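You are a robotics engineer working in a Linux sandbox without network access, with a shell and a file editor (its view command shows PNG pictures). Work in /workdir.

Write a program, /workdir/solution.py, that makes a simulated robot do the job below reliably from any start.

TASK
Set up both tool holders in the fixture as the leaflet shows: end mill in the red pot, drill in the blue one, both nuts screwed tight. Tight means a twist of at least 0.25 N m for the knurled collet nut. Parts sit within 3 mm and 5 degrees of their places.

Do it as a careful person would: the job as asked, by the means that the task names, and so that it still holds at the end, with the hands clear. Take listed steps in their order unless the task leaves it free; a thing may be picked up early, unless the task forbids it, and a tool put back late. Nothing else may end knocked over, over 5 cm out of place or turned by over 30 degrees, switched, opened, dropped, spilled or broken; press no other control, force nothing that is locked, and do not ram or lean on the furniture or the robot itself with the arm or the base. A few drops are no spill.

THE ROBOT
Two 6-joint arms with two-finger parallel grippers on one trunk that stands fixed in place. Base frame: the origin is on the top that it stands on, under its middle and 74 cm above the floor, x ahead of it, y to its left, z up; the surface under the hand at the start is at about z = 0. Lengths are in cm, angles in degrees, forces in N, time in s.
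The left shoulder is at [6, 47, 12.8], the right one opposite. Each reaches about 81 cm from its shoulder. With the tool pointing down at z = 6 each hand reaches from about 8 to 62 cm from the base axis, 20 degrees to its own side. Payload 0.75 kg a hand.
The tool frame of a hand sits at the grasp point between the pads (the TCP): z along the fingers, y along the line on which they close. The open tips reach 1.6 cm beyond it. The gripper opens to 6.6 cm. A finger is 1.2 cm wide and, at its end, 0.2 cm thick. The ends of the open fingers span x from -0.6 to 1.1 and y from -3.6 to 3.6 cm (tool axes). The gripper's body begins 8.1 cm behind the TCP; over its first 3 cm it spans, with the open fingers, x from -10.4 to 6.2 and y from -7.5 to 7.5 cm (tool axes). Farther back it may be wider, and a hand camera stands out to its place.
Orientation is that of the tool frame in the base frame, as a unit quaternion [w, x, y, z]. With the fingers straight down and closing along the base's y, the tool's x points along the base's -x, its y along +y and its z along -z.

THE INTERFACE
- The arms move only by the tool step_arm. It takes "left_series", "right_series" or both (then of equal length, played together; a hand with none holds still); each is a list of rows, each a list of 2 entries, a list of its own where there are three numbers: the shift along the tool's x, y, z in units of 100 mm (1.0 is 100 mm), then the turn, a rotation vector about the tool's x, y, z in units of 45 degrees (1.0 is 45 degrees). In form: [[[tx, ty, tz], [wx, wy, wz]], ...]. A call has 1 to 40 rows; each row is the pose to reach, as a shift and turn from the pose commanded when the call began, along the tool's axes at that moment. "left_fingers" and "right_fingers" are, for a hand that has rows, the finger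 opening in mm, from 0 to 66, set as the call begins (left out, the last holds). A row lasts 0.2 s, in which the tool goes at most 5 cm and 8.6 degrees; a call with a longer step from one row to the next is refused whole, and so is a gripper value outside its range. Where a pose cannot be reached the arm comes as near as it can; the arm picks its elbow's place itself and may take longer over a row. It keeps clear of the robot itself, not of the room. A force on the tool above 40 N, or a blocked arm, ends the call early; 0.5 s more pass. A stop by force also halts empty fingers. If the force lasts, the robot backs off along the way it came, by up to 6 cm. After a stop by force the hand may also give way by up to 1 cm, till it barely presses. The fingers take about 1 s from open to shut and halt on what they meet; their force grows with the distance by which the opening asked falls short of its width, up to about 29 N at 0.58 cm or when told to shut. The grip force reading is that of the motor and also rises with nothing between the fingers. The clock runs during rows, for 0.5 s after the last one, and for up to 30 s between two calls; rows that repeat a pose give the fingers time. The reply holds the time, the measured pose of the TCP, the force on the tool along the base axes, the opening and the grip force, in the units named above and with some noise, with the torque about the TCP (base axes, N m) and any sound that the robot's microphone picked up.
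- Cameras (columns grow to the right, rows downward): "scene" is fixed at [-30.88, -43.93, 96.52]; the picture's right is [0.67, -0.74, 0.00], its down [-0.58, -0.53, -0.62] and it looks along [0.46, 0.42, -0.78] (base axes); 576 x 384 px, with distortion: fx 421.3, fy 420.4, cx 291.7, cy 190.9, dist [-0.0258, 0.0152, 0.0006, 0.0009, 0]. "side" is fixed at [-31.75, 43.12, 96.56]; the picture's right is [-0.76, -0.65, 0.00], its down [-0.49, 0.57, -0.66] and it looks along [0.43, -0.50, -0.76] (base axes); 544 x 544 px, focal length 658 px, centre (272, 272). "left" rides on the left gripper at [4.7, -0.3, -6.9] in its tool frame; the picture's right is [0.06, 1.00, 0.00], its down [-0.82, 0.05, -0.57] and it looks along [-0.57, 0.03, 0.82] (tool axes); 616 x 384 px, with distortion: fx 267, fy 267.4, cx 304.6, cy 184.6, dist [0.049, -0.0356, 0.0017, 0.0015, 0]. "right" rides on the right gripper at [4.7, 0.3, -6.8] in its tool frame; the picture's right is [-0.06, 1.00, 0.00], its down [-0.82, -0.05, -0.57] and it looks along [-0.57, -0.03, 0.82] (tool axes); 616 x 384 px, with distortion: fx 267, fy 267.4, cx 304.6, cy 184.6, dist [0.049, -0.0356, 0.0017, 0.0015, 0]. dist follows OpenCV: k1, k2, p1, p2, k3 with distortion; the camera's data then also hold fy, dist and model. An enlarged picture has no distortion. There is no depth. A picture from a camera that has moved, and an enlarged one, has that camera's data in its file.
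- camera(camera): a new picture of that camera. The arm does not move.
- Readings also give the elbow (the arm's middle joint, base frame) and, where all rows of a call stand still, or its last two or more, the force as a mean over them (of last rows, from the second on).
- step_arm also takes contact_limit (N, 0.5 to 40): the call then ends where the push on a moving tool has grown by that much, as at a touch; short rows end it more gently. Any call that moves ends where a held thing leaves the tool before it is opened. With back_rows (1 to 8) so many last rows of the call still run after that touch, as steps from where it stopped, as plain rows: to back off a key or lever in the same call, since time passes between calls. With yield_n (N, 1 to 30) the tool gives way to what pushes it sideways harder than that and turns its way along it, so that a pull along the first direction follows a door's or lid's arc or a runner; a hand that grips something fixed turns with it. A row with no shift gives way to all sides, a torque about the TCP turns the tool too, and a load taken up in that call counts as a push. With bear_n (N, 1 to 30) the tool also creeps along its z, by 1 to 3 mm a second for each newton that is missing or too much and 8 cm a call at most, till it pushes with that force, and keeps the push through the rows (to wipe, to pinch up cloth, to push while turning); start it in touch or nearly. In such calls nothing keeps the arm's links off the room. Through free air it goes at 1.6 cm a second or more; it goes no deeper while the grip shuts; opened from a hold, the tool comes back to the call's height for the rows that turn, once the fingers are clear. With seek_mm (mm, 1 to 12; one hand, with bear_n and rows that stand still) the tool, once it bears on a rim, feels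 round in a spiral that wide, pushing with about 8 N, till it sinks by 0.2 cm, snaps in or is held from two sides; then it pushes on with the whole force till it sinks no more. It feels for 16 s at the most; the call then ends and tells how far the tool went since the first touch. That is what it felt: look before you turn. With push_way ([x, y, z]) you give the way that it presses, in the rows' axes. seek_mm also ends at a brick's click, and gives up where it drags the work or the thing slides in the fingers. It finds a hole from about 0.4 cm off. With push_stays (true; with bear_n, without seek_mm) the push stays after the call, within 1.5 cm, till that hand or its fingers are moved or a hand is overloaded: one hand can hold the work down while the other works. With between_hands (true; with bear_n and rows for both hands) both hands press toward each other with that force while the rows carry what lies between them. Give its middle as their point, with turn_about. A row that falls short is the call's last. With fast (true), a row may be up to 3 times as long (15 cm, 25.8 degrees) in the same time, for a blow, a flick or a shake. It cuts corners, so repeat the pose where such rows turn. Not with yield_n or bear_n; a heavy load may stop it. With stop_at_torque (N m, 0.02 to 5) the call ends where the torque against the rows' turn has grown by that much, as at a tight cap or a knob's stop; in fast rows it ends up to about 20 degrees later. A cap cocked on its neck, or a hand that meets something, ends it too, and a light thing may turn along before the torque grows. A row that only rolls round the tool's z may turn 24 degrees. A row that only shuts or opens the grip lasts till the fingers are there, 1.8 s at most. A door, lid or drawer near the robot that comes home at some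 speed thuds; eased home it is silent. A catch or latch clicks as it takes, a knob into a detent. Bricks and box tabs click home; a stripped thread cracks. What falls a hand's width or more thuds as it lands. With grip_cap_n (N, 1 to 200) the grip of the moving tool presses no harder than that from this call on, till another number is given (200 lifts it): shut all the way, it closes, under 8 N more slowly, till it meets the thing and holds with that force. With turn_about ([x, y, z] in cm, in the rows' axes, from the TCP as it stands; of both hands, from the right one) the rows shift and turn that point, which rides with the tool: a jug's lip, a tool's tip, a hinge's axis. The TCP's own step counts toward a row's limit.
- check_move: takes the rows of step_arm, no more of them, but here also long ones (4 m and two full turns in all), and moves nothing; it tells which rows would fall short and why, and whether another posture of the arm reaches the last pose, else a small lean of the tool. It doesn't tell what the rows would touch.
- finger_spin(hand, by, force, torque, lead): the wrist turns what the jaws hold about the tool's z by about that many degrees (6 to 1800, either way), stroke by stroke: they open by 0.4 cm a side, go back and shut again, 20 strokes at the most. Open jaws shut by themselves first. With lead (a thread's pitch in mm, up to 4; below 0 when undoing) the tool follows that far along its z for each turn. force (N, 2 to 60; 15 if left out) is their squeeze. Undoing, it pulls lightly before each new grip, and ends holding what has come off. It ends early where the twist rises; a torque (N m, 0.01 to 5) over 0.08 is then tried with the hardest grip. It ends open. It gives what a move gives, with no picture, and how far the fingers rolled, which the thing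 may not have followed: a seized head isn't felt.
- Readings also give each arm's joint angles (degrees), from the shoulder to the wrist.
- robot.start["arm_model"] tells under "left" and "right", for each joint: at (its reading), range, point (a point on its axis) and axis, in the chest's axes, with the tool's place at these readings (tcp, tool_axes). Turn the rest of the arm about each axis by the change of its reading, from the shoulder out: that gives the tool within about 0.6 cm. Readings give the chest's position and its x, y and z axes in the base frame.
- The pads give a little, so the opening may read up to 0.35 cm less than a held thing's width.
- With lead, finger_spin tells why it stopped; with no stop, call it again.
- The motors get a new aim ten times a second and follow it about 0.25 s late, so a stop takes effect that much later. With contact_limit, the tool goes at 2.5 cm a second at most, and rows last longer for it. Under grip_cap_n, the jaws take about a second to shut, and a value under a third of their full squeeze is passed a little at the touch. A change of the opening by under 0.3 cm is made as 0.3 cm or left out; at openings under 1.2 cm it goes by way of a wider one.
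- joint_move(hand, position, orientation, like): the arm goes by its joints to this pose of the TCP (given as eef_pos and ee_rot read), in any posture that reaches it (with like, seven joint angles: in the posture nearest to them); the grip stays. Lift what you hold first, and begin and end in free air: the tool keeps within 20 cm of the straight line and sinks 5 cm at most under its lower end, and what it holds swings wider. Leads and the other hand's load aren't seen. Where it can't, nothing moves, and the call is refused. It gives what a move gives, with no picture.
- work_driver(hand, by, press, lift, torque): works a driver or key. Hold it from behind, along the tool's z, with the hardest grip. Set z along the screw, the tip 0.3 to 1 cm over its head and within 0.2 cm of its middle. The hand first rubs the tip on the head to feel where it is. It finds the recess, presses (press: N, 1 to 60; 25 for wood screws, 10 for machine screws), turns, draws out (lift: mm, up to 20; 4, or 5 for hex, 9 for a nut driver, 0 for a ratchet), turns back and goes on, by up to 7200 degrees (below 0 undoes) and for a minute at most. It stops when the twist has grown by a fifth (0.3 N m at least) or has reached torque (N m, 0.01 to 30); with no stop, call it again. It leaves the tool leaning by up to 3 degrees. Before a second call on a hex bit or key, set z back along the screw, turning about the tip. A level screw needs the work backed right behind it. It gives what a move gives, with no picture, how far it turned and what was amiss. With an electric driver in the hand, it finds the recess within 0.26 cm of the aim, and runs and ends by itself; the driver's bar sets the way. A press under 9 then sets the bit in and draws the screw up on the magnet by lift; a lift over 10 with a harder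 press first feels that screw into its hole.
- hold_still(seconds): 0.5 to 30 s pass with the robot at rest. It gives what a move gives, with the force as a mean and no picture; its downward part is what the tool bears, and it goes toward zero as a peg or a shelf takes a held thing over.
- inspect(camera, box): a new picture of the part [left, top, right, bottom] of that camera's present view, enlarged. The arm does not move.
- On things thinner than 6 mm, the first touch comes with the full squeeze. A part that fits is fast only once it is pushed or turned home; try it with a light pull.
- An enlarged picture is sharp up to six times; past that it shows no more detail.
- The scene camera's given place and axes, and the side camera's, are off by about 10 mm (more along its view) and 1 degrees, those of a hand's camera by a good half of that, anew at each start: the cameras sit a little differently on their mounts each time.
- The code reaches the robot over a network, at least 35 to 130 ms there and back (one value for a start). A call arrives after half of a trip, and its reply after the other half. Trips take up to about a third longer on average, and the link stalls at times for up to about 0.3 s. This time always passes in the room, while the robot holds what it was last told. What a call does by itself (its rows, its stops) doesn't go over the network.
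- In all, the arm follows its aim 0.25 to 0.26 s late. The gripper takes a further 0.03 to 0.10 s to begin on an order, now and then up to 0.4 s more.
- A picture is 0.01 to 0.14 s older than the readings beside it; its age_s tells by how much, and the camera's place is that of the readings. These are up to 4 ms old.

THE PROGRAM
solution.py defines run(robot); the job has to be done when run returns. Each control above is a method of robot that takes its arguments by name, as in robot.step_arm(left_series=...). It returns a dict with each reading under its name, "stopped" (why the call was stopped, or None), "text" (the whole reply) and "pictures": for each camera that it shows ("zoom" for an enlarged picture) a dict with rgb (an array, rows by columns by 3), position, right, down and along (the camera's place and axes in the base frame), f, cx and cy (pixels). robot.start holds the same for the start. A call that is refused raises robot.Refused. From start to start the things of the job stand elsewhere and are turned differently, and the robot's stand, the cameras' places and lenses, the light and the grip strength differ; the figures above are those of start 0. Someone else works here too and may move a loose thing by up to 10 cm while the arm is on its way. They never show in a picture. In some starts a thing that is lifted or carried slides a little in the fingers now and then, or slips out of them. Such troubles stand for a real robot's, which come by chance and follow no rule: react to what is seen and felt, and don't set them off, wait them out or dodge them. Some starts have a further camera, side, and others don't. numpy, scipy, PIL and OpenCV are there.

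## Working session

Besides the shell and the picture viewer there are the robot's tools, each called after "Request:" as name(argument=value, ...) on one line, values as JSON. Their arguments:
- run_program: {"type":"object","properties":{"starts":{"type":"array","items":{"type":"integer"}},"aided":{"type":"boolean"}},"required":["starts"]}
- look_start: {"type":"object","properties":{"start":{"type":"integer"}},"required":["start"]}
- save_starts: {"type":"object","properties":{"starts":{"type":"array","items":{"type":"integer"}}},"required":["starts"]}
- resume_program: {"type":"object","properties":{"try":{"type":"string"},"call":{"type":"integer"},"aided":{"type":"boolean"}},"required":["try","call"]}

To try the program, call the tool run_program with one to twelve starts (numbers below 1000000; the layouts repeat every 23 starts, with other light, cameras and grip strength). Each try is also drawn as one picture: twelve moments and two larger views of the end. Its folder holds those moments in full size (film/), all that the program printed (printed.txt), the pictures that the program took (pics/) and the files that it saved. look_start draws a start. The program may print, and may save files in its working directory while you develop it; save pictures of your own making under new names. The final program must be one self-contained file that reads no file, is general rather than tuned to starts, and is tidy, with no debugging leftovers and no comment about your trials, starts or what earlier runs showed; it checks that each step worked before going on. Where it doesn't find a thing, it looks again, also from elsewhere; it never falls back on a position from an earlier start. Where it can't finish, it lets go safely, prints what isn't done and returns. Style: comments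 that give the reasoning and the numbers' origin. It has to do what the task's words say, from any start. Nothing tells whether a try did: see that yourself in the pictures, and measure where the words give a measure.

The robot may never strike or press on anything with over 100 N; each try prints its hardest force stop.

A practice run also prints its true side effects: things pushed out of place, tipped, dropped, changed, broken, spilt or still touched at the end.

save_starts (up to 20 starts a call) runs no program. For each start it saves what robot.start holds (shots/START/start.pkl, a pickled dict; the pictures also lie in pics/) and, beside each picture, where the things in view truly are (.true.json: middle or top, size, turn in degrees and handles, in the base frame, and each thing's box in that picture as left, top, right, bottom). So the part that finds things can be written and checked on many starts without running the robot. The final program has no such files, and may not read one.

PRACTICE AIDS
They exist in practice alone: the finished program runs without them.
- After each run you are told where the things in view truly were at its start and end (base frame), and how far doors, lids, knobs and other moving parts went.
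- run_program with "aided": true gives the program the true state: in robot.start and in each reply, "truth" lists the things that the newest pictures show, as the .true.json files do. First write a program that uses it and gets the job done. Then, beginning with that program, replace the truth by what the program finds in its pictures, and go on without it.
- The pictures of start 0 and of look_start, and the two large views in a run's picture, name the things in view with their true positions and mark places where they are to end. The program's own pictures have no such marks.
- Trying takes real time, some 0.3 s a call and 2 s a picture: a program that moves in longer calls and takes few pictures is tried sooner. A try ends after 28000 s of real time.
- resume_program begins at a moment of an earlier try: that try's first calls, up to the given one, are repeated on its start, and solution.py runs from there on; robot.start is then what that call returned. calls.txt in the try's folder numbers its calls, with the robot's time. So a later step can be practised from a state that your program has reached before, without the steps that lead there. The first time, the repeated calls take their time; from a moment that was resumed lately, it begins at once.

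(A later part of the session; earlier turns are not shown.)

```bash
cd /workdir && ls && wc -l src/* && ls tries 2>/dev/null | tail -20; ls -d */
```

```text
build.py
dev
exp
log.txt
mont.py
pics
runs
shots
solution.py
src
start0
v
    19 src/00_head.py
    74 src/10_geom.py
   231 src/20_solids.py
   123 src/25_shapes.py
   349 src/30_vision.py
   369 src/40_arm.py
   423 src/50_bench.py
   364 src/60_hands.py
   314 src/70_job.py
  2266 total
dev/
exp/
pics/
runs/
shots/
src/
start0/
v/
```

```bash
cd /workdir && cat src/00_head.py src/10_geom.py src/20_solids.py src/25_shapes.py
```

```text
"""Set up two tool holders in the tightening fixture, in the order of the leaflet.

Lengths are in cm and angles in radians unless a name or comment says otherwise. A pose is a
4x4 matrix. The world frame is the robot's base frame, with the table top at z = 0.
"""
from collections import namedtuple
from contextlib import suppress
from copy import copy
from functools import cached_property, lru_cache
from itertools import product

import cv2
import numpy as np
from scipy.spatial import ConvexHull
from scipy.spatial.transform import Rotation

DEG = np.pi / 180
X, Y, Z = np.eye(3)
RNG = np.random.default_rng(0)
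# ---------------------------------------------------------------------------------------------
# Poses. All of these take stacks of arguments as well as single ones.
# ---------------------------------------------------------------------------------------------

def unit(v):
    return v / (np.linalg.norm(v, axis=-1, keepdims=True) + 1e-12)


def pose(shift=(0, 0, 0), turn=(0, 0, 0)):
    """The pose with this origin and this rotation vector."""
    shift, turn = np.broadcast_arrays(np.asarray(shift, float), np.asarray(turn, float))
    T = np.zeros(shift.shape[:-1] + (4, 4))
    R = Rotation.from_rotvec(turn.reshape(-1, 3).copy()).as_matrix()
    T[..., :3, :3] = R.reshape(shift.shape + (3,))
    T[..., :3, 3] = shift
    T[..., 3, 3] = 1
    return T


def spin(axis, angle):
    return pose(turn=np.multiply.outer(angle, axis))


def twist(x):
    """The pose for six numbers: a shift and a rotation vector."""
    return pose(x[..., :3], x[..., 3:])


def untwist(T):
    turn = Rotation.from_matrix(T[..., :3, :3].reshape(-1, 3, 3)).as_rotvec()
    return np.concatenate([T[..., :3, 3], turn.reshape(T.shape[:-2] + (3,))], -1)


def inverse(T):
    out = T.copy()
    out[..., :3, :3] = np.swapaxes(T[..., :3, :3], -1, -2)
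    out[..., :3, 3:] = -out[..., :3, :3] @ T[..., :3, 3:]
    return out


def rotate(T, vectors):
    return np.asarray(vectors, float) @ np.swapaxes(T[..., :3, :3], -1, -2)


def place(T, points):
    """Points, given in the frame T, in the frame that T is given in."""
    points = np.asarray(points, float)
    return rotate(T, points) + (T[..., None, :3, 3] if points.ndim > 1 else T[..., :3, 3])


def about(point, turn):
    return pose(point) @ turn @ pose(-point)


def aligning(a, b):
    """The smallest turn that takes direction a to direction b."""
    axis = np.cross(a, b)
    return pose(turn=unit(axis) * np.arctan2(np.linalg.norm(axis), a @ b))


def angle_between(a, b):
    return np.arccos(np.clip((unit(a) * unit(b)).sum(-1), -1, 1))


def heading(v):
    return np.arctan2(v[..., 1], v[..., 0])


def wrap(angle, period=2 * np.pi):
    return (angle + period / 2) % period - period / 2


def grid(*axes):
    return np.stack(np.meshgrid(*axes, indexing='ij'), -1).reshape(-1, len(axes))
# ---------------------------------------------------------------------------------------------
# Solids. One description serves to predict pictures, to fit edges and to keep clear.
# ---------------------------------------------------------------------------------------------

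# How each surface looks next to the table top, which cancels a camera's gain and colour cast:
# mean and spread of log(red/green), log(blue/green) and log brightness, less the table's.
PAINTS = {
    'table': ((0.00, 0.00, -0.05), (0.04, 0.03, 0.28)),
    'steel': ((0.24, 0.09, 0.30), (0.05, 0.04, 0.45)),
    'mirror': ((0.22, 0.05, -0.05), (0.10, 0.07, 0.35)),  # upright steel, showing what is below
    'black': ((0.24, 0.11, -0.75), (0.06, 0.05, 0.38)),
    'cream': ((0.31, -0.05, 0.35), (0.03, 0.03, 0.35)),
    'red': ((1.05, -0.02, -0.55), (0.35, 0.08, 0.38)),
    'blue': ((-0.20, 0.55, -0.50), (0.26, 0.20, 0.35)),
    'gold': ((0.42, -0.72, -0.45), (0.10, 0.30, 0.55)),
    'violet': ((0.30, 0.20, -0.60), (0.06, 0.07, 0.42)),
    # The last three may show any colour in places: the leaflet has pictures of the parts on it.
    'paper': ((0.27, 0.06, 0.40), (0.03, 0.03, 0.35)),
    'bore': ((0.26, 0.07, -0.50), (0.06, 0.10, 0.60)),
    'other': ((0.22, 0.08, -0.20), (0.15, 0.15, 0.80)),
}
PAINT = {name: i for i, name in enumerate(PAINTS)}


def line_points(a, b, step):
    """Rows of point and direction along a straight edge."""
    count = int(np.clip(np.linalg.norm(b - a) / step, 1, 30))
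    along = (np.arange(count)[:, None] + 0.5) / count
    return np.c_[a + along * (b - a), np.tile(unit(b - a), (count, 1))]


class Hull:
    """The convex hull of some corners."""
    cone = (0, 0, 1e3, 0)

    def __init__(self, paint, corners):
        self.paint = paint
        self.corners = np.array(corners, float)
        self.planes = np.unique(ConvexHull(self.corners).equations.round(6), axis=0)

    def creases(self, step):
        on = np.abs(self.corners @ self.planes[:, :3].T + self.planes[:, 3]) < 1e-3
        return [line_points(self.corners[i], self.corners[j], step)
                for i in range(len(on)) for j in range(i) if (on[i] & on[j]).sum() > 1]

    def limbs(self, eye, step):
        return []


def block(paint, xs, ys, zs):
    return Hull(paint, grid(xs, ys, zs))


class Drum:
    """An upright cone or cylinder from (z, radius) low to high, perhaps cut off by a plane."""

    def __init__(self, paint, low, high, x=0.0, y=0.0, cut=None, rims=(True, True)):
        self.paint, self.ends, self.rims = paint, (low, high), rims
        slope = (high[1] - low[1]) / (high[0] - low[0])
        self.cone = (x, y, low[1] - slope * low[0], slope)
        self.planes = np.array([(0, 0, -1, low[0]), (0, 0, 1, -high[0])] + ([cut] if cut else []))
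        self.corners = np.vstack([grid((x - r, x + r), (y - r, y + r), (z,)) for z, r in self.ends])

    def rim(self, end, angles):
        z, r = self.ends[end]
        c, s = np.cos(angles), np.sin(angles)
        return np.c_[self.cone[0] + r * c, self.cone[1] + r * s, 0 * c + z, -s, c, 0 * c]

    def uncut(self, rows):
        return rows[(rows[:, :3] @ self.planes[:, :3].T + self.planes[:, 3] < 1e-6).all(1)]

    def creases(self, step):
        counts = [max(int(2 * np.pi * r / step), 8) for z, r in self.ends]
        rows = [self.uncut(self.rim(end, np.arange(n) * 2 * np.pi / n))
                for end, n in enumerate(counts) if self.rims[end]]
        if len(self.planes) > 2 and rows:
            cut = self.planes[2]
            angles = heading(cut) + np.arccos(-cut[3] / self.ends[0][1]) * np.array([1, -1])
            (a, b), (c, d) = self.rim(0, angles)[:, :3], self.rim(1, angles)[:, :3]
            rows += [line_points(*ends, step / 2) for ends in ((a, b), (c, d), (a, c), (b, d))]
        return rows

    def limbs(self, eye, step):
        """The two lines where rays from the eye graze the mantle."""
        x, y, radius, slope = self.cone
        off = eye - (x, y, 0)
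        cosine = (radius + slope * eye[2]) / (np.hypot(off[0], off[1]) + 1e-9)
        if abs(cosine) >= 1 or self.ends[1][0] - self.ends[0][0] < step / 2:
            return []
        angles = heading(off) + np.arccos(cosine) * np.array([1, -1])
        return [self.uncut(line_points(a[:3], b[:3], step))
                for a, b in zip(self.rim(0, angles), self.rim(1, angles))]


def lathe(paint, profile, **more):
    """Drums along a profile of (z, radius) corners."""
    return [Drum(paint, a, b, rims=(i == 0 or profile[i - 1][0] == a[0], True), **more)
            for i, (a, b) in enumerate(zip(profile, profile[1:])) if b[0] > a[0]]


def mouth(paint, z, radius, **more):
    """The opening of a bore, which for the eye is a disc on the face."""
    return Drum(paint, (z - 0.004, radius), (z + 0.004, radius), rims=(False, True), **more)


def sphere_points(count):
    i = np.arange(count) + 0.5
    z, angle = 1 - 2 * i / count, i * np.pi * (3 - 5 ** 0.5)
    return np.c_[np.sqrt(1 - z * z) * np.cos(angle), np.sqrt(1 - z * z) * np.sin(angle), z]


def some(points, count):
    return points[RNG.permutation(len(points))[:count]]


BEARINGS = sphere_points(160)  # 16 degrees apart: a solid looks much the same within that.


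class Solid:
    """A union of convex pieces; step is the spacing of the points along its edges."""

    def __init__(self, pieces, step=0.5):
        self.pieces, self.step = pieces, step
        sides = max(len(p.planes) for p in pieces)
        planes = np.array([np.resize(p.planes, (sides, 4)) for p in pieces])
        self.normals = planes[..., :3].transpose(1, 2, 0)
        self.offsets = planes[..., 3].T[:, None]
        self.cones = np.array([p.cone for p in pieces], float).T
        self.paints = np.array([PAINT[p.paint] for p in pieces])
        corners = np.vstack([p.corners for p in pieces])
        self.low, self.high = corners.min(0), corners.max(0)
        self.middle = (self.low + self.high) / 2
        self.radius = np.linalg.norm(self.high - self.middle)

    def gap(self, points):
        """Distance from the surface, below 0 inside; it errs on the small side off corners.
        Beyond 7 cm (an arm's thickness and its margin), the distance from the bounding box will do."""
        gaps = np.linalg.norm(points - np.clip(points, self.low, self.high), axis=-1)
        near = gaps < 7
        P = points[near]
        x, y, radius, slope = self.cones
        mantle = np.hypot(P[:, :1] - x, P[:, 1:2] - y) - radius - slope * P[:, 2:]
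        faces = (P @ self.normals + self.offsets).max(0)
        exact = np.maximum(faces, mantle / np.hypot(1, slope)).min(1)
        gaps[near] = np.where(gaps[near] > 0, np.maximum(exact, gaps[near]), exact)
        return gaps

    def cast(self, eye, rays, shrink=0.0):
        """Distance to the first hit along each unit ray (inf for none), and the paint there."""
        depth, paint = np.full(len(rays), np.inf), np.zeros(len(rays), int)
        off = self.middle - eye
        near = off @ off - np.maximum(rays @ off, 0) ** 2 < self.radius ** 2
        D = rays[near]
        rate = D @ self.normals + 1e-12
        t = -((eye @ self.normals)[:, None] + self.offsets + shrink) / rate
        enter = np.where(rate < 0, t, -np.inf).max(0)
        leave = np.where(rate > 0, t, np.inf).min(0)
        x, y, radius, slope = self.cones
        x, y, radius = eye[0] - x, eye[1] - y, radius + slope * eye[2] - shrink
        widen = slope * D[:, 2:]
        a = D[:, :1] ** 2 + D[:, 1:2] ** 2 - widen ** 2 + 1e-12
        b = x * D[:, :1] + y * D[:, 1:2] - radius * widen
        square = b * b - a * (x * x + y * y - radius ** 2)
        root = np.sqrt(np.maximum(square, 0))
        enter = np.maximum(enter, np.where((a > 0) | (widen > 0), (-b - root) / a, -np.inf))
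        leave = np.minimum(leave, np.where((a > 0) | (widen < 0), (-b + root) / a, np.inf))
        enter[(enter >= leave) | (leave < 0)] = np.inf
        depth[near], paint[near] = enter.min(1), self.paints[enter.argmin(1)]
        return depth, paint

    @cached_property
    def creases(self):
        return np.vstack([rows for p in self.pieces for rows in p.creases(self.step)])

    def hides(self, eye, points):
        reach = np.linalg.norm(points - eye, axis=1)
        return self.cast(eye, unit(points - eye), shrink=0.012)[0] < reach

    def outline(self, eye):
        """Rows of point and direction on the edges that are seen from the eye."""
        limbs = [rows for p in self.pieces for rows in p.limbs(eye, self.step)]
        rows = np.vstack([self.creases] + limbs)
        return rows[~self.hides(eye, rows[:, :3])]

    @cached_property
    def glimpses(self):
        """From each bearing: 64 surface points, their paints, 64 edge rows and the area shown."""
        out = []
        for bearing in BEARINGS:
            eye = self.middle + bearing * max(20, 3 * self.radius)
            side = unit(np.cross(bearing, Z if abs(bearing[2]) < 0.99 else X))
            axes = np.array([side, np.cross(bearing, side)])
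            spread = (grid(*zip(self.low, self.high)) - self.middle) @ axes.T
            size = spread.max(0) * 1.1
            rays = unit(self.middle + (grid(*[np.linspace(-1, 1, 24)] * 2) * size) @ axes - eye)
            depth, paint = self.cast(eye, rays)
            hit = np.flatnonzero(depth < np.inf)
            pick = np.resize(RNG.permutation(hit), 64)
            edges = self.outline(eye)
            out.append((eye + rays[pick] * depth[pick, None], paint[pick],
                        edges[np.resize(RNG.permutation(len(edges)), 64)],
                        size.prod() * len(hit)))
        points, paints, edges, area = map(np.array, zip(*out))
        return points, paints, edges, area / area.mean()

    @cached_property
    def skin(self):
        """Some 250 points all over the surface."""
        return np.vstack([some(self.creases[:, :3], 90), self.glimpses[0][:, 0]])


class Thing:
    """A solid at a pose in the world. berth is the extra room that the arms must leave it."""

    def __init__(self, solid, T=np.eye(4), berth=0.0):
        self.solid, self.T, self.berth = solid, T, berth

    @property
    def middle(self):
        return place(self.T, self.solid.middle)

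    def gap(self, points):
        return self.solid.gap(place(inverse(self.T), points))

    def cast(self, eye, rays):
        back = inverse(self.T)
        return self.solid.cast(place(back, eye), rotate(back, rays))

    def hides(self, eye, points):
        back = inverse(self.T)
        return self.solid.hides(place(back, eye), place(back, points))
# ---------------------------------------------------------------------------------------------
# The things of the job. Sizes were measured by fitting these solids to close-up pictures.
# A turned part has its z along its axis, with z = 0 at the end that goes down.
# ---------------------------------------------------------------------------------------------

POT_X = {'red': -4.5, 'blue': 4.5}


def make_fixture():
    """A plate with a label, and two pots, each with a coloured band and two keys along x."""
    pieces = [block('black', (-9.98, 9.98), (-5.5, 5.5), (0.34, 1.47)),
              block('paper', (-3.23, 3.23), (-5.07, -3.73), (1.466, 1.474))]
    for colour, x in POT_X.items():
        pieces += [Drum('mirror', (1.47, 3.1), (5.45, 3.1), x),
                   Drum(colour, (5.45, 3.1), (8.25, 3.1), x, rims=(False, True)),
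                   Drum('steel', (8.25, 3.1), (8.95, 3.1), x, rims=(False, True)),
                   mouth('bore', 8.95, 1.6, x=x)]
        pieces += [block('black', (x + s * 1.8, x + s * 2.85), (-0.71, 0.71), (8.95, 9.9))
                   for s in (1, -1)]
    return Solid(pieces, 0.6)


def make_holder():
    """Pull stud, 7:24 taper, grooved flange with two slots along x, and threaded nose."""
    pieces = lathe('black', [(0, 0.22), (0.33, 0.55), (0.55, 0.55), (0.75, 0.35), (1.86, 0.35),
                             (1.86, 0.74), (2.4, 0.74)])
    pieces += [Drum('steel', (2.4, 0.88), (7.23, 1.6)),
               Drum('black', (7.23, 1.6), (9.21, 1.6), rims=(False, False))]
    for cut in ((0, 1, 0, 0.8), (0, -1, 0, 0.8)):
        pieces += [Drum('black', (7.23, 2.3), (8.0, 2.3), cut=cut),
                   Drum('black', (8.0, 1.95), (8.71, 1.95), cut=cut, rims=(False, False)),
                   Drum('black', (8.71, 2.3), (9.21, 2.3), cut=cut)]
    pieces += lathe('steel', [(9.21, 1.6), (11.45, 1.6), (12.9, 1.58)])
    return Solid(pieces + [mouth('bore', 12.9, 1.28)], 0.3)


def make_collet(colour, hole):
    """An 8 degree cone, a coloured band and a chamfered face."""
    return Solid([Drum('mirror', (0, 0.95), (2.24, 1.26), rims=(True, False)),
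                  Drum(colour, (2.24, 1.265), (3.16, 1.265)),
                  Drum('steel', (3.16, 1.26), (3.4, 1.0), rims=(False, True)),
                  mouth('bore', 3.4, hole + 0.12), mouth('bore', 0, hole)], 0.15)


def make_cutter(paint, radius, length):
    """A plain shank and coated flutes, whose notched end has no clean rim."""
    return Solid([Drum('mirror', (0, radius), (4.3, radius)),
                  Drum(paint, (4.3, radius), (length, radius), rims=(False, False))], 0.06)


def make_nut():
    return Solid(lathe('black', [(0, 2.06), (1.93, 2.06), (2.4, 1.8)])
                 + [mouth('bore', 2.4, 0.956), mouth('bore', 0, 1.6)], 0.2)


def make_stand():
    pieces = [block('cream', (-4.52, 4.52), (-8.54, 8.54), (0.2, 1.17))]
    for y in (4.22, -4.22):
        pieces += [Drum('cream', (1.17, 2.3), (8.62, 2.3), y=y), mouth('bore', 8.62, 1.64, y=y)]
    return Solid(pieces, 0.6)


def make_board():
    return Solid([block('cream', (-6.76, 6.76), (-9.51, 9.51), (0.3, 2.05))], 0.6)


def make_leaflet():
    """A card that faces -y and leans on a prop, with a foot between them."""
    def sheet(*ends):
        return Hull('paper', [(x, y + d, z) for x in (-21.1, 21.1) for y, z in ends for d in (0, 0.2)])

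    return Solid([sheet((-9.3, 0), (5.4, 26.6)), sheet((10.8, 0), (0.5, 17.4)),
                  block('other', (-21.1, 21.1), (-9.1, 10.8), (0, 0.2))], 1.5)


FIXTURE, HOLDER, NUT = make_fixture(), make_holder(), make_nut()
STAND, BOARD, LEAFLET = make_stand(), make_board(), make_leaflet()
COLLETS = {'red': make_collet('red', 0.6), 'blue': make_collet('blue', 0.4)}
CUTTERS = {'red': make_cutter('violet', 0.6, 8.3), 'blue': make_cutter('gold', 0.4, 8.2)}

# Where the board holds each kind of part. Its two ends look alike, so both are listed.
BOARD_PLACES = {'collet': grid((-3.5, 3.5), (-6.2, 6.2), (0.8,)), 'nut': grid((-3.5, 3.5), (0,), (2.08,)),
                'cutter': grid((-3.5, 3.5), (-6.8, 6.8), (0.8,))}

TABLE = Thing(Solid([block('table', (-22, 58), (-65, 58), (-5, 0))]))
# What is fixed round the robot, as seen by the fixed cameras and rounded outward: the two walls
# and the lamp on the left one, the mast between the arms, and the arms' own feet. The robot
# refuses to come within about a centimetre of its own parts.
ROOM = [Thing(Solid([block('other', (-60, 70), (56.5, 70), (0, 100))])),
        Thing(Solid([block('other', (56.5, 70), (-100, 70), (0, 100))])),
        Thing(Solid([block('other', (-14, 0), (50, 58), (40, 100))])),
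        Thing(Solid([block('other', (-20, -1), (-9, 9), (58, 78))])),
        Thing(Solid([Drum('other', (0, 4.7), (5, 4.7)), Drum('other', (5, 4.2), (11, 3.2))]), berth=0.4),
        Thing(Solid([Hull('other', np.vstack([grid((-3.2, 1.8), (-2.3, 2.3), (9,)),
                                              grid((-19, -13), (-3, 3), (57,))]))]), berth=0.9)]
ROOM += [Thing(solid, pose((6, y, 0)), berth) for y in (47, -47) for solid, berth in (
    (Solid([Drum('other', (0, 10.3), (1, 10.3)), block('other', (-21, -6), (-5.5, 5.5), (0, 5.5))]), 0.0),
    (Solid(lathe('other', [(1, 9), (9, 9), (14, 3)])), 1.5))]


def finger_corners(back):
    """Cross-section of the +y finger, that far behind its tip, for a shut gripper."""
    return grid((-0.1 - 0.364 * back, 0.9 + 0.196 * back), (0.101 * back, 0.169 + 0.445 * back), (1.6 - back,))


def make_fingers(opening):
    corners = np.vstack([finger_corners(0), finger_corners(8)]) + (0, opening / 2, 0)
    flare = grid((-1, 2.3), (0.6, 5.5), (-3.6, -6)) + (0, opening / 2, 0)
    return Solid([Hull('black', c * (1, s, 1)) for s in (1, -1) for c in (corners, flare)])


class FingerEdges:
    """The finger edges that the hand's camera sees sharply, for finding where the camera sits."""
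    middle = np.zeros(3)

    def __init__(self, opening):
        tip = finger_corners(0)
        lines = [(tip[0], tip[2]), (tip[0], finger_corners(5)[0]), (tip[3], finger_corners(2.5)[3])]
        self.rows = np.vstack([line_points(*((np.array(ends) + (0, opening / 2, 0)) * (1, s, 1)), 0.15)
                               for ends in lines for s in (1, -1)])

    def outline(self, eye):
        return self.rows
```

```bash
cd /workdir && cat src/30_vision.py
```

```text
# ---------------------------------------------------------------------------------------------
# Seeing: colours say roughly where a solid is, edges say exactly where.
# ---------------------------------------------------------------------------------------------

def colour_features(rgb):
    """log(red/green), log(blue/green) and log brightness, at half size to calm the grain."""
    log = np.log(cv2.pyrDown(rgb.astype(np.float32)) + 4)
    return np.dstack([log[..., 0] - log[..., 1], log[..., 2] - log[..., 1], log.mean(-1)])


def table_colour(features, otherwise):
    """Features of the green table top, if a twentieth of the picture shows it."""
    green = (features[..., 0] < -0.14) & (features[..., 1] < 0.1) & (features[..., 2] > 3.6)
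    return np.median(features[green], 0) if green.mean() > 0.05 else otherwise


class View:
    """A picture from a hand's camera, made free of distortion."""

    def __init__(self, picture, arm):
        self.arm, self.q, self.opening, self.load = arm, arm.q, arm.opening, arm.load
        self.f, self.centre = picture['f'], np.array([picture['cx'], picture['cy']])
        self.rgb = np.ascontiguousarray(picture['rgb'])
        if picture.get('dist') is not None:
            lens, ideal = [np.array([[self.f, 0, self.centre[0]], [0, fy, self.centre[1]], [0, 0, 1]])
                           for fy in (picture['fy'], self.f)]
            self.rgb = cv2.undistort(self.rgb, lens, np.array(picture['dist'], float), None, ideal)
        self.smooth = cv2.GaussianBlur(self.rgb.astype(np.float32), (0, 0), 0.8)
        self.size = np.array(self.rgb.shape[1::-1])
        # An edge has to stand well clear of this camera's grain (grey levels per pixel).
        slope = np.linalg.norm(self.smooth[:, 2:] - self.smooth[:, :-2], axis=2) / 2
        self.faint = max(2.0, 3 * np.median(slope))
        self.place()

    def place(self):
        """Take the camera's pose from the arm's present calibration."""
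        self.tool = self.arm.tool_at(self.q, self.load)
        self.T = self.tool @ self.arm.mount
        self.eye = self.T[:3, 3]

    def as_if(self, other):
        """This picture as if taken where the other was. A held part shows alike from anywhere."""
        twin = copy(self)
        twin.tool, twin.T, twin.eye = other.tool, other.T, other.eye
        return twin

    def project(self, points):
        """Pixels of points given in the camera's frame."""
        return self.f * points[..., :2] / np.maximum(points[..., 2:], 1e-3) + self.centre

    def cells(self, points):
        """Row and column of points in the half-size maps, and which lie in the picture."""
        uv = self.project(points)
        inside = ((uv > 3) & (uv < self.size - 4)).all(-1)
        cell = (np.where(inside[..., None], uv, 0) / 2 + 0.5).astype(int)
        return cell[..., 1], cell[..., 0], inside

    @cached_property
    def rays(self):
        vu = grid(np.arange(0, self.size[1], 2), np.arange(0, self.size[0], 2))
        return unit(np.c_[(vu[:, ::-1] - self.centre) / self.f, np.ones(len(vu))])

    def as_map(self, values):
        return values.reshape((self.size[::-1] + 1) // 2)

    @cached_property
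    def cover(self):
        """Distance to the hand's own fingers in each cell, their outline widened by 4 px."""
        mount = self.arm.mount
        depth = make_fingers(self.opening).cast(mount[:3, 3], rotate(mount, self.rays))[0]
        return cv2.erode(self.as_map(np.minimum(depth, 1e3)).astype(np.float32), np.ones((5, 5)))

    def shows(self, points):
        """Which points (camera frame) are in the picture and not behind a finger."""
        row, column, inside = self.cells(points)
        return inside & (np.linalg.norm(points, axis=-1) < self.cover[row, column])

    @cached_property
    def likeness(self):
        """Log likelihood of each paint in each cell; a twentieth of the cells may be anything."""
        features = colour_features(self.rgb)
        features -= table_colour(features, self.arm.table_colour)
        maps = np.array([np.exp(-0.5 * (((features - mean) / spread) ** 2).sum(-1)) / np.prod(spread)
                         for mean, spread in PAINTS.values()])
        return np.log(maps + 0.05 * maps[PAINT['other']] + 0.05).astype(np.float32)

    def expect(self, known):
        """Work out how much better each paint explains each cell than the known things do."""
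        rays = rotate(self.T, self.rays)
        depth, paint = np.full(len(rays), 1e3), np.full(len(rays), PAINT['other'])
        for thing in known:
            hit, colour = thing.cast(self.eye, rays)
            paint = np.where(hit < depth, colour, paint)
            depth = np.minimum(hit, depth)
        paint = np.where(self.cover < self.as_map(depth), PAINT['black'], self.as_map(paint))
        # A cell is explained by what is expected within one cell of it, or, 3 less well, by
        # anything at all.
        anything = self.likeness.max(0)
        explained = anything - 3
        for index in np.unique(paint):
            near = cv2.dilate((paint == index).astype(np.uint8), np.ones((3, 3))) > 0
            like = self.likeness[index] if index < PAINT['paper'] else anything - 0.7
            explained = np.where(near, np.maximum(explained, like), explained)
        self.evidence = np.clip(self.likeness - explained, -3, 3) / 3
        # A mirror may show any colour, so no colour tells much against it.
        self.evidence[PAINT['mirror']].clip(-0.3, None, out=self.evidence[PAINT['mirror']])
        self.depth = np.minimum(self.as_map(depth) + 0.2, self.cover)

    @cached_property
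    def edge_distance(self):
        """For 8 edge directions, the distance in px from each cell to the nearest such edge."""
        gx, gy = (cv2.Sobel(self.smooth, cv2.CV_32F, *order) / 8 for order in ((1, 0), (0, 1)))
        channel = (gx * gx + gy * gy).argmax(-1)[..., None]
        gx, gy = (np.take_along_axis(g, channel, -1)[..., 0] for g in (gx, gy))
        edge = cv2.Canny((gx * 40).astype(np.int16), (gy * 40).astype(np.int16),
                         25 * self.faint, 50 * self.faint, L2gradient=True) > 0
        sector = np.arctan2(gx, -gy) / np.pi * 8
        masks = [~(edge & (np.abs(wrap(sector - k, 8)) < 0.85)) for k in range(8)]
        return np.array([cv2.distanceTransform(mask.astype(np.uint8), cv2.DIST_L2, 3)
                         for mask in masks]).clip(0, 30).astype(np.float16)

    def glimpse(self, solid, local):
        """For poses in the camera's frame: the colour evidence at the solid's 64 points, which
        of these show, their paints, its 64 edge rows, and the area that it turns to the camera."""
        bearing = ((inverse(local)[:, :3, 3] - solid.middle) @ BEARINGS.T).argmax(1)
        points, paints, edges, area = (part[bearing] for part in solid.glimpses)
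        points = place(local, points)
        row, column, seen = self.cells(points)
        seen &= np.linalg.norm(points, axis=-1) < self.depth[row, column]
        return self.evidence[paints, row, column] * seen, seen, paints, edges, area

    def rate(self, solid, poses, reach=None):
        """How well the solid fits here at each pose, from -1 to 1: by colour, and by edges
        within reach px if that is given. What is hidden or out of the picture counts 0."""
        local = inverse(self.T) @ poses
        evidence, _, _, edges, area = self.glimpse(solid, local)
        score = evidence.mean(1) * area
        if reach is None:
            return score
        points = place(local, edges[..., :3])
        row, column, seen = self.cells(points)
        seen &= np.linalg.norm(points, axis=-1) < self.depth[row, column] + 0.2
        uv = self.project(points)
        along = self.project(points + 0.01 * rotate(local, edges[..., 3:])) - uv
        sector = np.round(heading(along) / np.pi * 8).astype(int) % 8
        uv = np.where(seen[..., None], uv + 0.5, 0).astype(int)
        near = 1 - np.minimum(self.edge_distance[sector, uv[..., 1], uv[..., 0]] / reach, 1)
        return (score + 2 * ((near - 0.25) * seen).mean(1)) / 2

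    def witness(self, solid, T):
        """The best rating within 6 mm of T across the line of sight, and the pose that has it.
        Far from the fixture, an arm's calibration may be off by that much."""
        shifts = grid(*[np.linspace(-0.6, 0.6, 9)] * 2, (0,))
        poses = pose(rotate(self.T, shifts)) @ T
        scores = self.rate(solid, poses, 3) - 0.1 * np.linalg.norm(shifts, axis=1)
        return scores.max(), poses[scores.argmax()]

    @cached_property
    def texture(self):
        """The direction of the brightness slope, as a doubled angle so that its sign is lost."""
        shade = np.log(self.smooth.mean(-1) + 10)
        gx, gy = (cv2.Sobel(shade, cv2.CV_32F, *order) / 8 for order in ((1, 0), (0, 1)))
        return np.dstack([gx * gx - gy * gy, 2 * gx * gy]) / (gx * gx + gy * gy + 0.02 ** 2)[..., None]

    def repeats(self, earlier, thing):
        """Whether a held thing shows just where it did in an earlier view. In any light, its
        texture then matches 1.5 to 3 times as well as when the one picture is shifted by 4 px."""
        shown = self.as_map(thing.cast(self.eye, rotate(self.T, self.rays))[0]) < self.cover - 0.5
        mask = cv2.resize(shown.astype(np.float32), tuple(self.size), interpolation=cv2.INTER_NEAREST)
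        now, then = (view.texture * mask[..., None] for view in (self, earlier))
        matches = np.array([(now * np.roll(then, shift, 0)).sum() for shift in (0, 1, -1, 2, -2, 4, -4, 8, -8)])
        return matches.argmax() == 0 and matches[0] > 1.3 * matches[5:].max()

    def edge_offsets(self, uv, normals, reach):
        """Distance along each normal to the likeliest edge within reach px, nan for none."""
        steps = np.arange(-reach - 1, reach + 1.01, 0.5)
        lines = uv[:, None] + normals[:, None] * steps[:, None]
        aside = normals[:, None, ::-1] * (1.5, -1.5)
        profile = sum(cv2.remap(self.smooth, (lines + k * aside).astype(np.float32), None,
                                cv2.INTER_LINEAR, borderMode=cv2.BORDER_REPLICATE)
                      for k in (-1, 0, 1)) / 3
        slope = np.linalg.norm(profile[:, 2:] - profile[:, :-2], axis=2)
        before, here, after = slope[:, :-2], slope[:, 1:-1], slope[:, 2:]
        peak = (here >= before) & (here > after) & (here > self.faint)
        merit = peak * np.minimum(here, 20) * np.exp(-0.5 * (steps[2:-2] / (0.6 * reach)) ** 2)
        best = np.arange(len(uv)), merit.argmax(1)
        bend = np.minimum(before + after - 2 * here, -1e-6)[best]
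        offset = steps[2:-2][best[1]] + 0.25 * (before - after)[best] / bend
        return np.where(merit[best] > 0, offset, np.nan)

    def edge_errors(self, solid, T, others, reach):
        """For the solid's visible edge points: px to the picture's edges, and how these change
        with a twist of the solid about its middle, along the world's axes."""
        rows = solid.outline(place(inverse(T), self.eye))
        world = place(T, rows[:, :3])
        local = place(inverse(self.T), world)
        seen = self.shows(local) if others is not None else self.cells(local)[2]
        for thing in others or ():
            seen[seen] = ~thing.hides(self.eye, world[seen])
        if not seen.any():
            return np.zeros(0), np.zeros((0, 6))
        world, local = world[seen], local[seen]
        uv = self.project(local)
        along = unit(self.project(local + 0.01 * rotate(inverse(self.T) @ T, rows[seen, 3:])) - uv)
        normals = along[:, ::-1] * (1, -1)
        slope = np.c_[normals, -(normals * local[:, :2]).sum(1) / local[:, 2]] * self.f / local[:, 2:]
        slope = rotate(self.T, slope)
        lever = world - place(T, solid.middle)
        return self.edge_offsets(uv, normals, reach), np.c_[slope, np.cross(lever, slope)]


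def nudged(solid, T, x):
    """The pose T after the twists x about the solid's middle, along the world's axes."""
    middle = pose(place(T, solid.middle))
    return middle @ twist(x) @ inverse(middle) @ T


def rate(solid, poses, views, reach=None):
    return sum(view.rate(solid, poses, reach) for view in views)


def agreement(solid, poses, views, mark):
    """The mean evidence for the paint mark (or for all) where the solid would show it, at a pose
    for each view. Near views count for far more, as small patches blur from afar."""
    evidence, seen, paints = np.array(
        [view.glimpse(solid, inverse(view.T) @ T[None])[:3] for view, T in zip(views, poses)]).swapaxes(0, 1)
    distances = np.linalg.norm([view.eye for view in views] - place(poses, solid.middle), axis=1)
    marked = seen * (30 / np.maximum(distances, 15)[:, None, None]) ** 4
    if mark is not None:
        marked *= paints == PAINT[mark]
    return (evidence * marked).sum() / (marked.sum() + 1)


def freedom(solid, T, frame, sizes):
    """A spread for the solid at T, from the sizes of its twists about another frame's axes."""
    axes = frame[:3, :3]
    lever = place(T, solid.middle) - frame[:3, 3]
    return np.block([[axes, np.cross(axes.T, lever).T], [np.zeros((3, 3)), axes]]) * sizes


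def polish(solid, poses, views, spread):
    """The best pose near the given ones, by random trials that close in on it round by round."""
    for reach, scale, keep in ((10, 1, 12), (7, 0.5, 8), (5, 0.25, 5), (4, 0.12, 3), (3, 0.06, 1)):
        parents = poses[RNG.integers(len(poses), size=400)]
        steps = RNG.normal(size=(400, 6)) @ spread.T * scale
        poses = np.concatenate([poses, nudged(solid, parents, steps)])
        scores = rate(solid, poses, views, reach)
        poses = poses[np.argsort(-scores)[:keep]]
    return poses[0], scores.max()


class Fit:
    """A solid's pose fitted to edges. The columns of spread are twists that it may be off by.

    support is the share of its visible edge points that lie within a pixel of a picture's edge,
    count their number, and weight the inverse covariance of the twist that the edges give."""

    def __init__(self, solid, guess, views, others, spread, reaches=(5, 4, 3, 2, 2)):
        prior = np.linalg.inv(spread @ spread.T)
        self.T, moved = guess, np.zeros(6)
        for reach in reaches:
            errors, slopes = map(np.concatenate, zip(
                *[view.edge_errors(solid, self.T, others, reach) for view in views]))
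            found = np.isfinite(errors)
            errors, slopes, step = errors[found], slopes[found], np.zeros(6)
            for _ in range(4):
                # Cauchy weights, as some matches are wrong. Neighbours err alike, so one point
                # is trusted to 1 px only, though it is found to about a quarter of that.
                trust = 1 / (1 + ((errors - slopes @ step) / (0.25 * reach)) ** 2)
                self.weight = slopes.T @ (trust[:, None] * slopes)
                step = np.linalg.solve(self.weight + prior, slopes.T @ (trust * errors) - prior @ moved)
            self.T, moved = nudged(solid, self.T, step), moved + step
        self.count = len(found)
        self.support = (np.abs(errors - slopes @ step) < 1).sum() / max(self.count, 1)


def likeliest(solid, fits, views, doubts):
    """The fit that explains the most edges and colours, less the doubt that goes with each.
    Three edge points in ten find some edge by chance."""
    usual = np.mean([fit.count for fit in fits]) + 1
    colours = rate(solid, np.array([fit.T for fit in fits]), views, 3) / len(views)
    return fits[np.argmax([fit.count * (fit.support - 0.3) / usual for fit in fits] + colours - doubts)]


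def overturned(solid, T):
    """The pose end for end, with the bulk of the edges left where they are."""
    return T @ about(solid.creases[:, :3].mean(0), spin(X, np.pi))


def sunk(solid, T):
    """How far the solid at T would reach below the table top."""
    return -place(T, solid.creases[:, :3])[:, 2].min()


def anyhow(solid, T, views, shift):
    """Like polish, but for a solid that may lie any way up, and some cm from T."""
    spread = np.diag([shift] * 3 + [0.7] * 3)
    return polish(solid, nudged(solid, T, RNG.normal(size=(200, 6)) @ spread), views, spread)


def tumble(solid, T, views, others, spread):
    """The best fit near T, whichever way up the solid is: a part that has fallen may lie anyhow.
    Most parts are as the first guess has them, so any other pose has to fit clearly better."""
    guesses = [T] + [anyhow(solid, T, views, 0.15 * solid.radius)[0] for _ in range(3)]
    guesses += [overturned(solid, guess) for guess in guesses]
    guesses[1:] = [polish(solid, guess @ turns_of(solid), views, spread)[0] for guess in guesses[1:]]
    fits = [Fit(solid, guess, views, others, spread / 2) for guess in guesses]
    doubts = [0.1 * (fit.T[:3, 2] @ T[:3, 2] < 0.95) + max(sunk(solid, fit.T) - 0.5, 0) for fit in fits]
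    return likeliest(solid, fits, views, doubts).T


def turns_of(solid):
    """The turns about its own axis at which a part looks different."""
    return spin(Z, np.arange(0, 180, 7.5 if solid is HOLDER else 180) * DEG)


def resting(solid, heights, tilts=(0,), yaws=1):
    """Poses with the solid's middle over the origin at these heights, leaning by these degrees."""
    height, tilt, yaw = grid(heights, tilts, np.arange(yaws) * 2 * np.pi / yaws).T
    return pose(np.outer(height, Z)) @ spin(Z, yaw) @ spin(Y, tilt * DEG) @ pose(-solid.middle)


def search(solid, rests, spots, views, spread, count=3):
    """The best few poses for a solid, trying each rest at each spot (x, y).

    Spots where the pictures show nothing new in the solid's colours are passed over."""
    paints = np.unique(solid.paints[solid.paints != PAINT['other']])
    heights = place(rests, solid.middle)[:, 2].round(1)
    novelty = [cv2.blur(view.evidence[paints].max(0), (3, 3)) for view in views]
    poses = []
    for height in np.unique(heights):
        points, hope = np.c_[spots, np.full(len(spots), height)], 0
        for view, novel in zip(views, novelty):
            local = place(inverse(view.T), points)
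            row, column, seen = view.cells(local)
            seen &= np.linalg.norm(local, axis=1) < view.depth[row, column] + solid.radius / 3
            hope = hope + novel[row, column] * seen
        best = np.argsort(-hope)[:min((hope > 0).sum(), 4000 // (heights == height).sum())]
        poses.append((pose(points[best] * (1, 1, 0))[:, None] @ rests[heights == height]).reshape(-1, 4, 4))
    poses = np.concatenate(poses)
    if not len(poses):
        return []
    scores, middles, found = rate(solid, poses, views), place(poses, solid.middle), []
    while len(found) < count and len(poses):
        near = np.linalg.norm(middles - middles[scores.argmax()], axis=1) < 0.4 * solid.radius
        T, score = polish(solid, poses[near][np.argsort(-scores[near])[:8]], views, spread)
        found.append((score, T))
        poses, scores, middles = poses[~near], scores[~near], middles[~near]
    return [T for _, T in sorted(found, key=lambda item: -item[0])]
```

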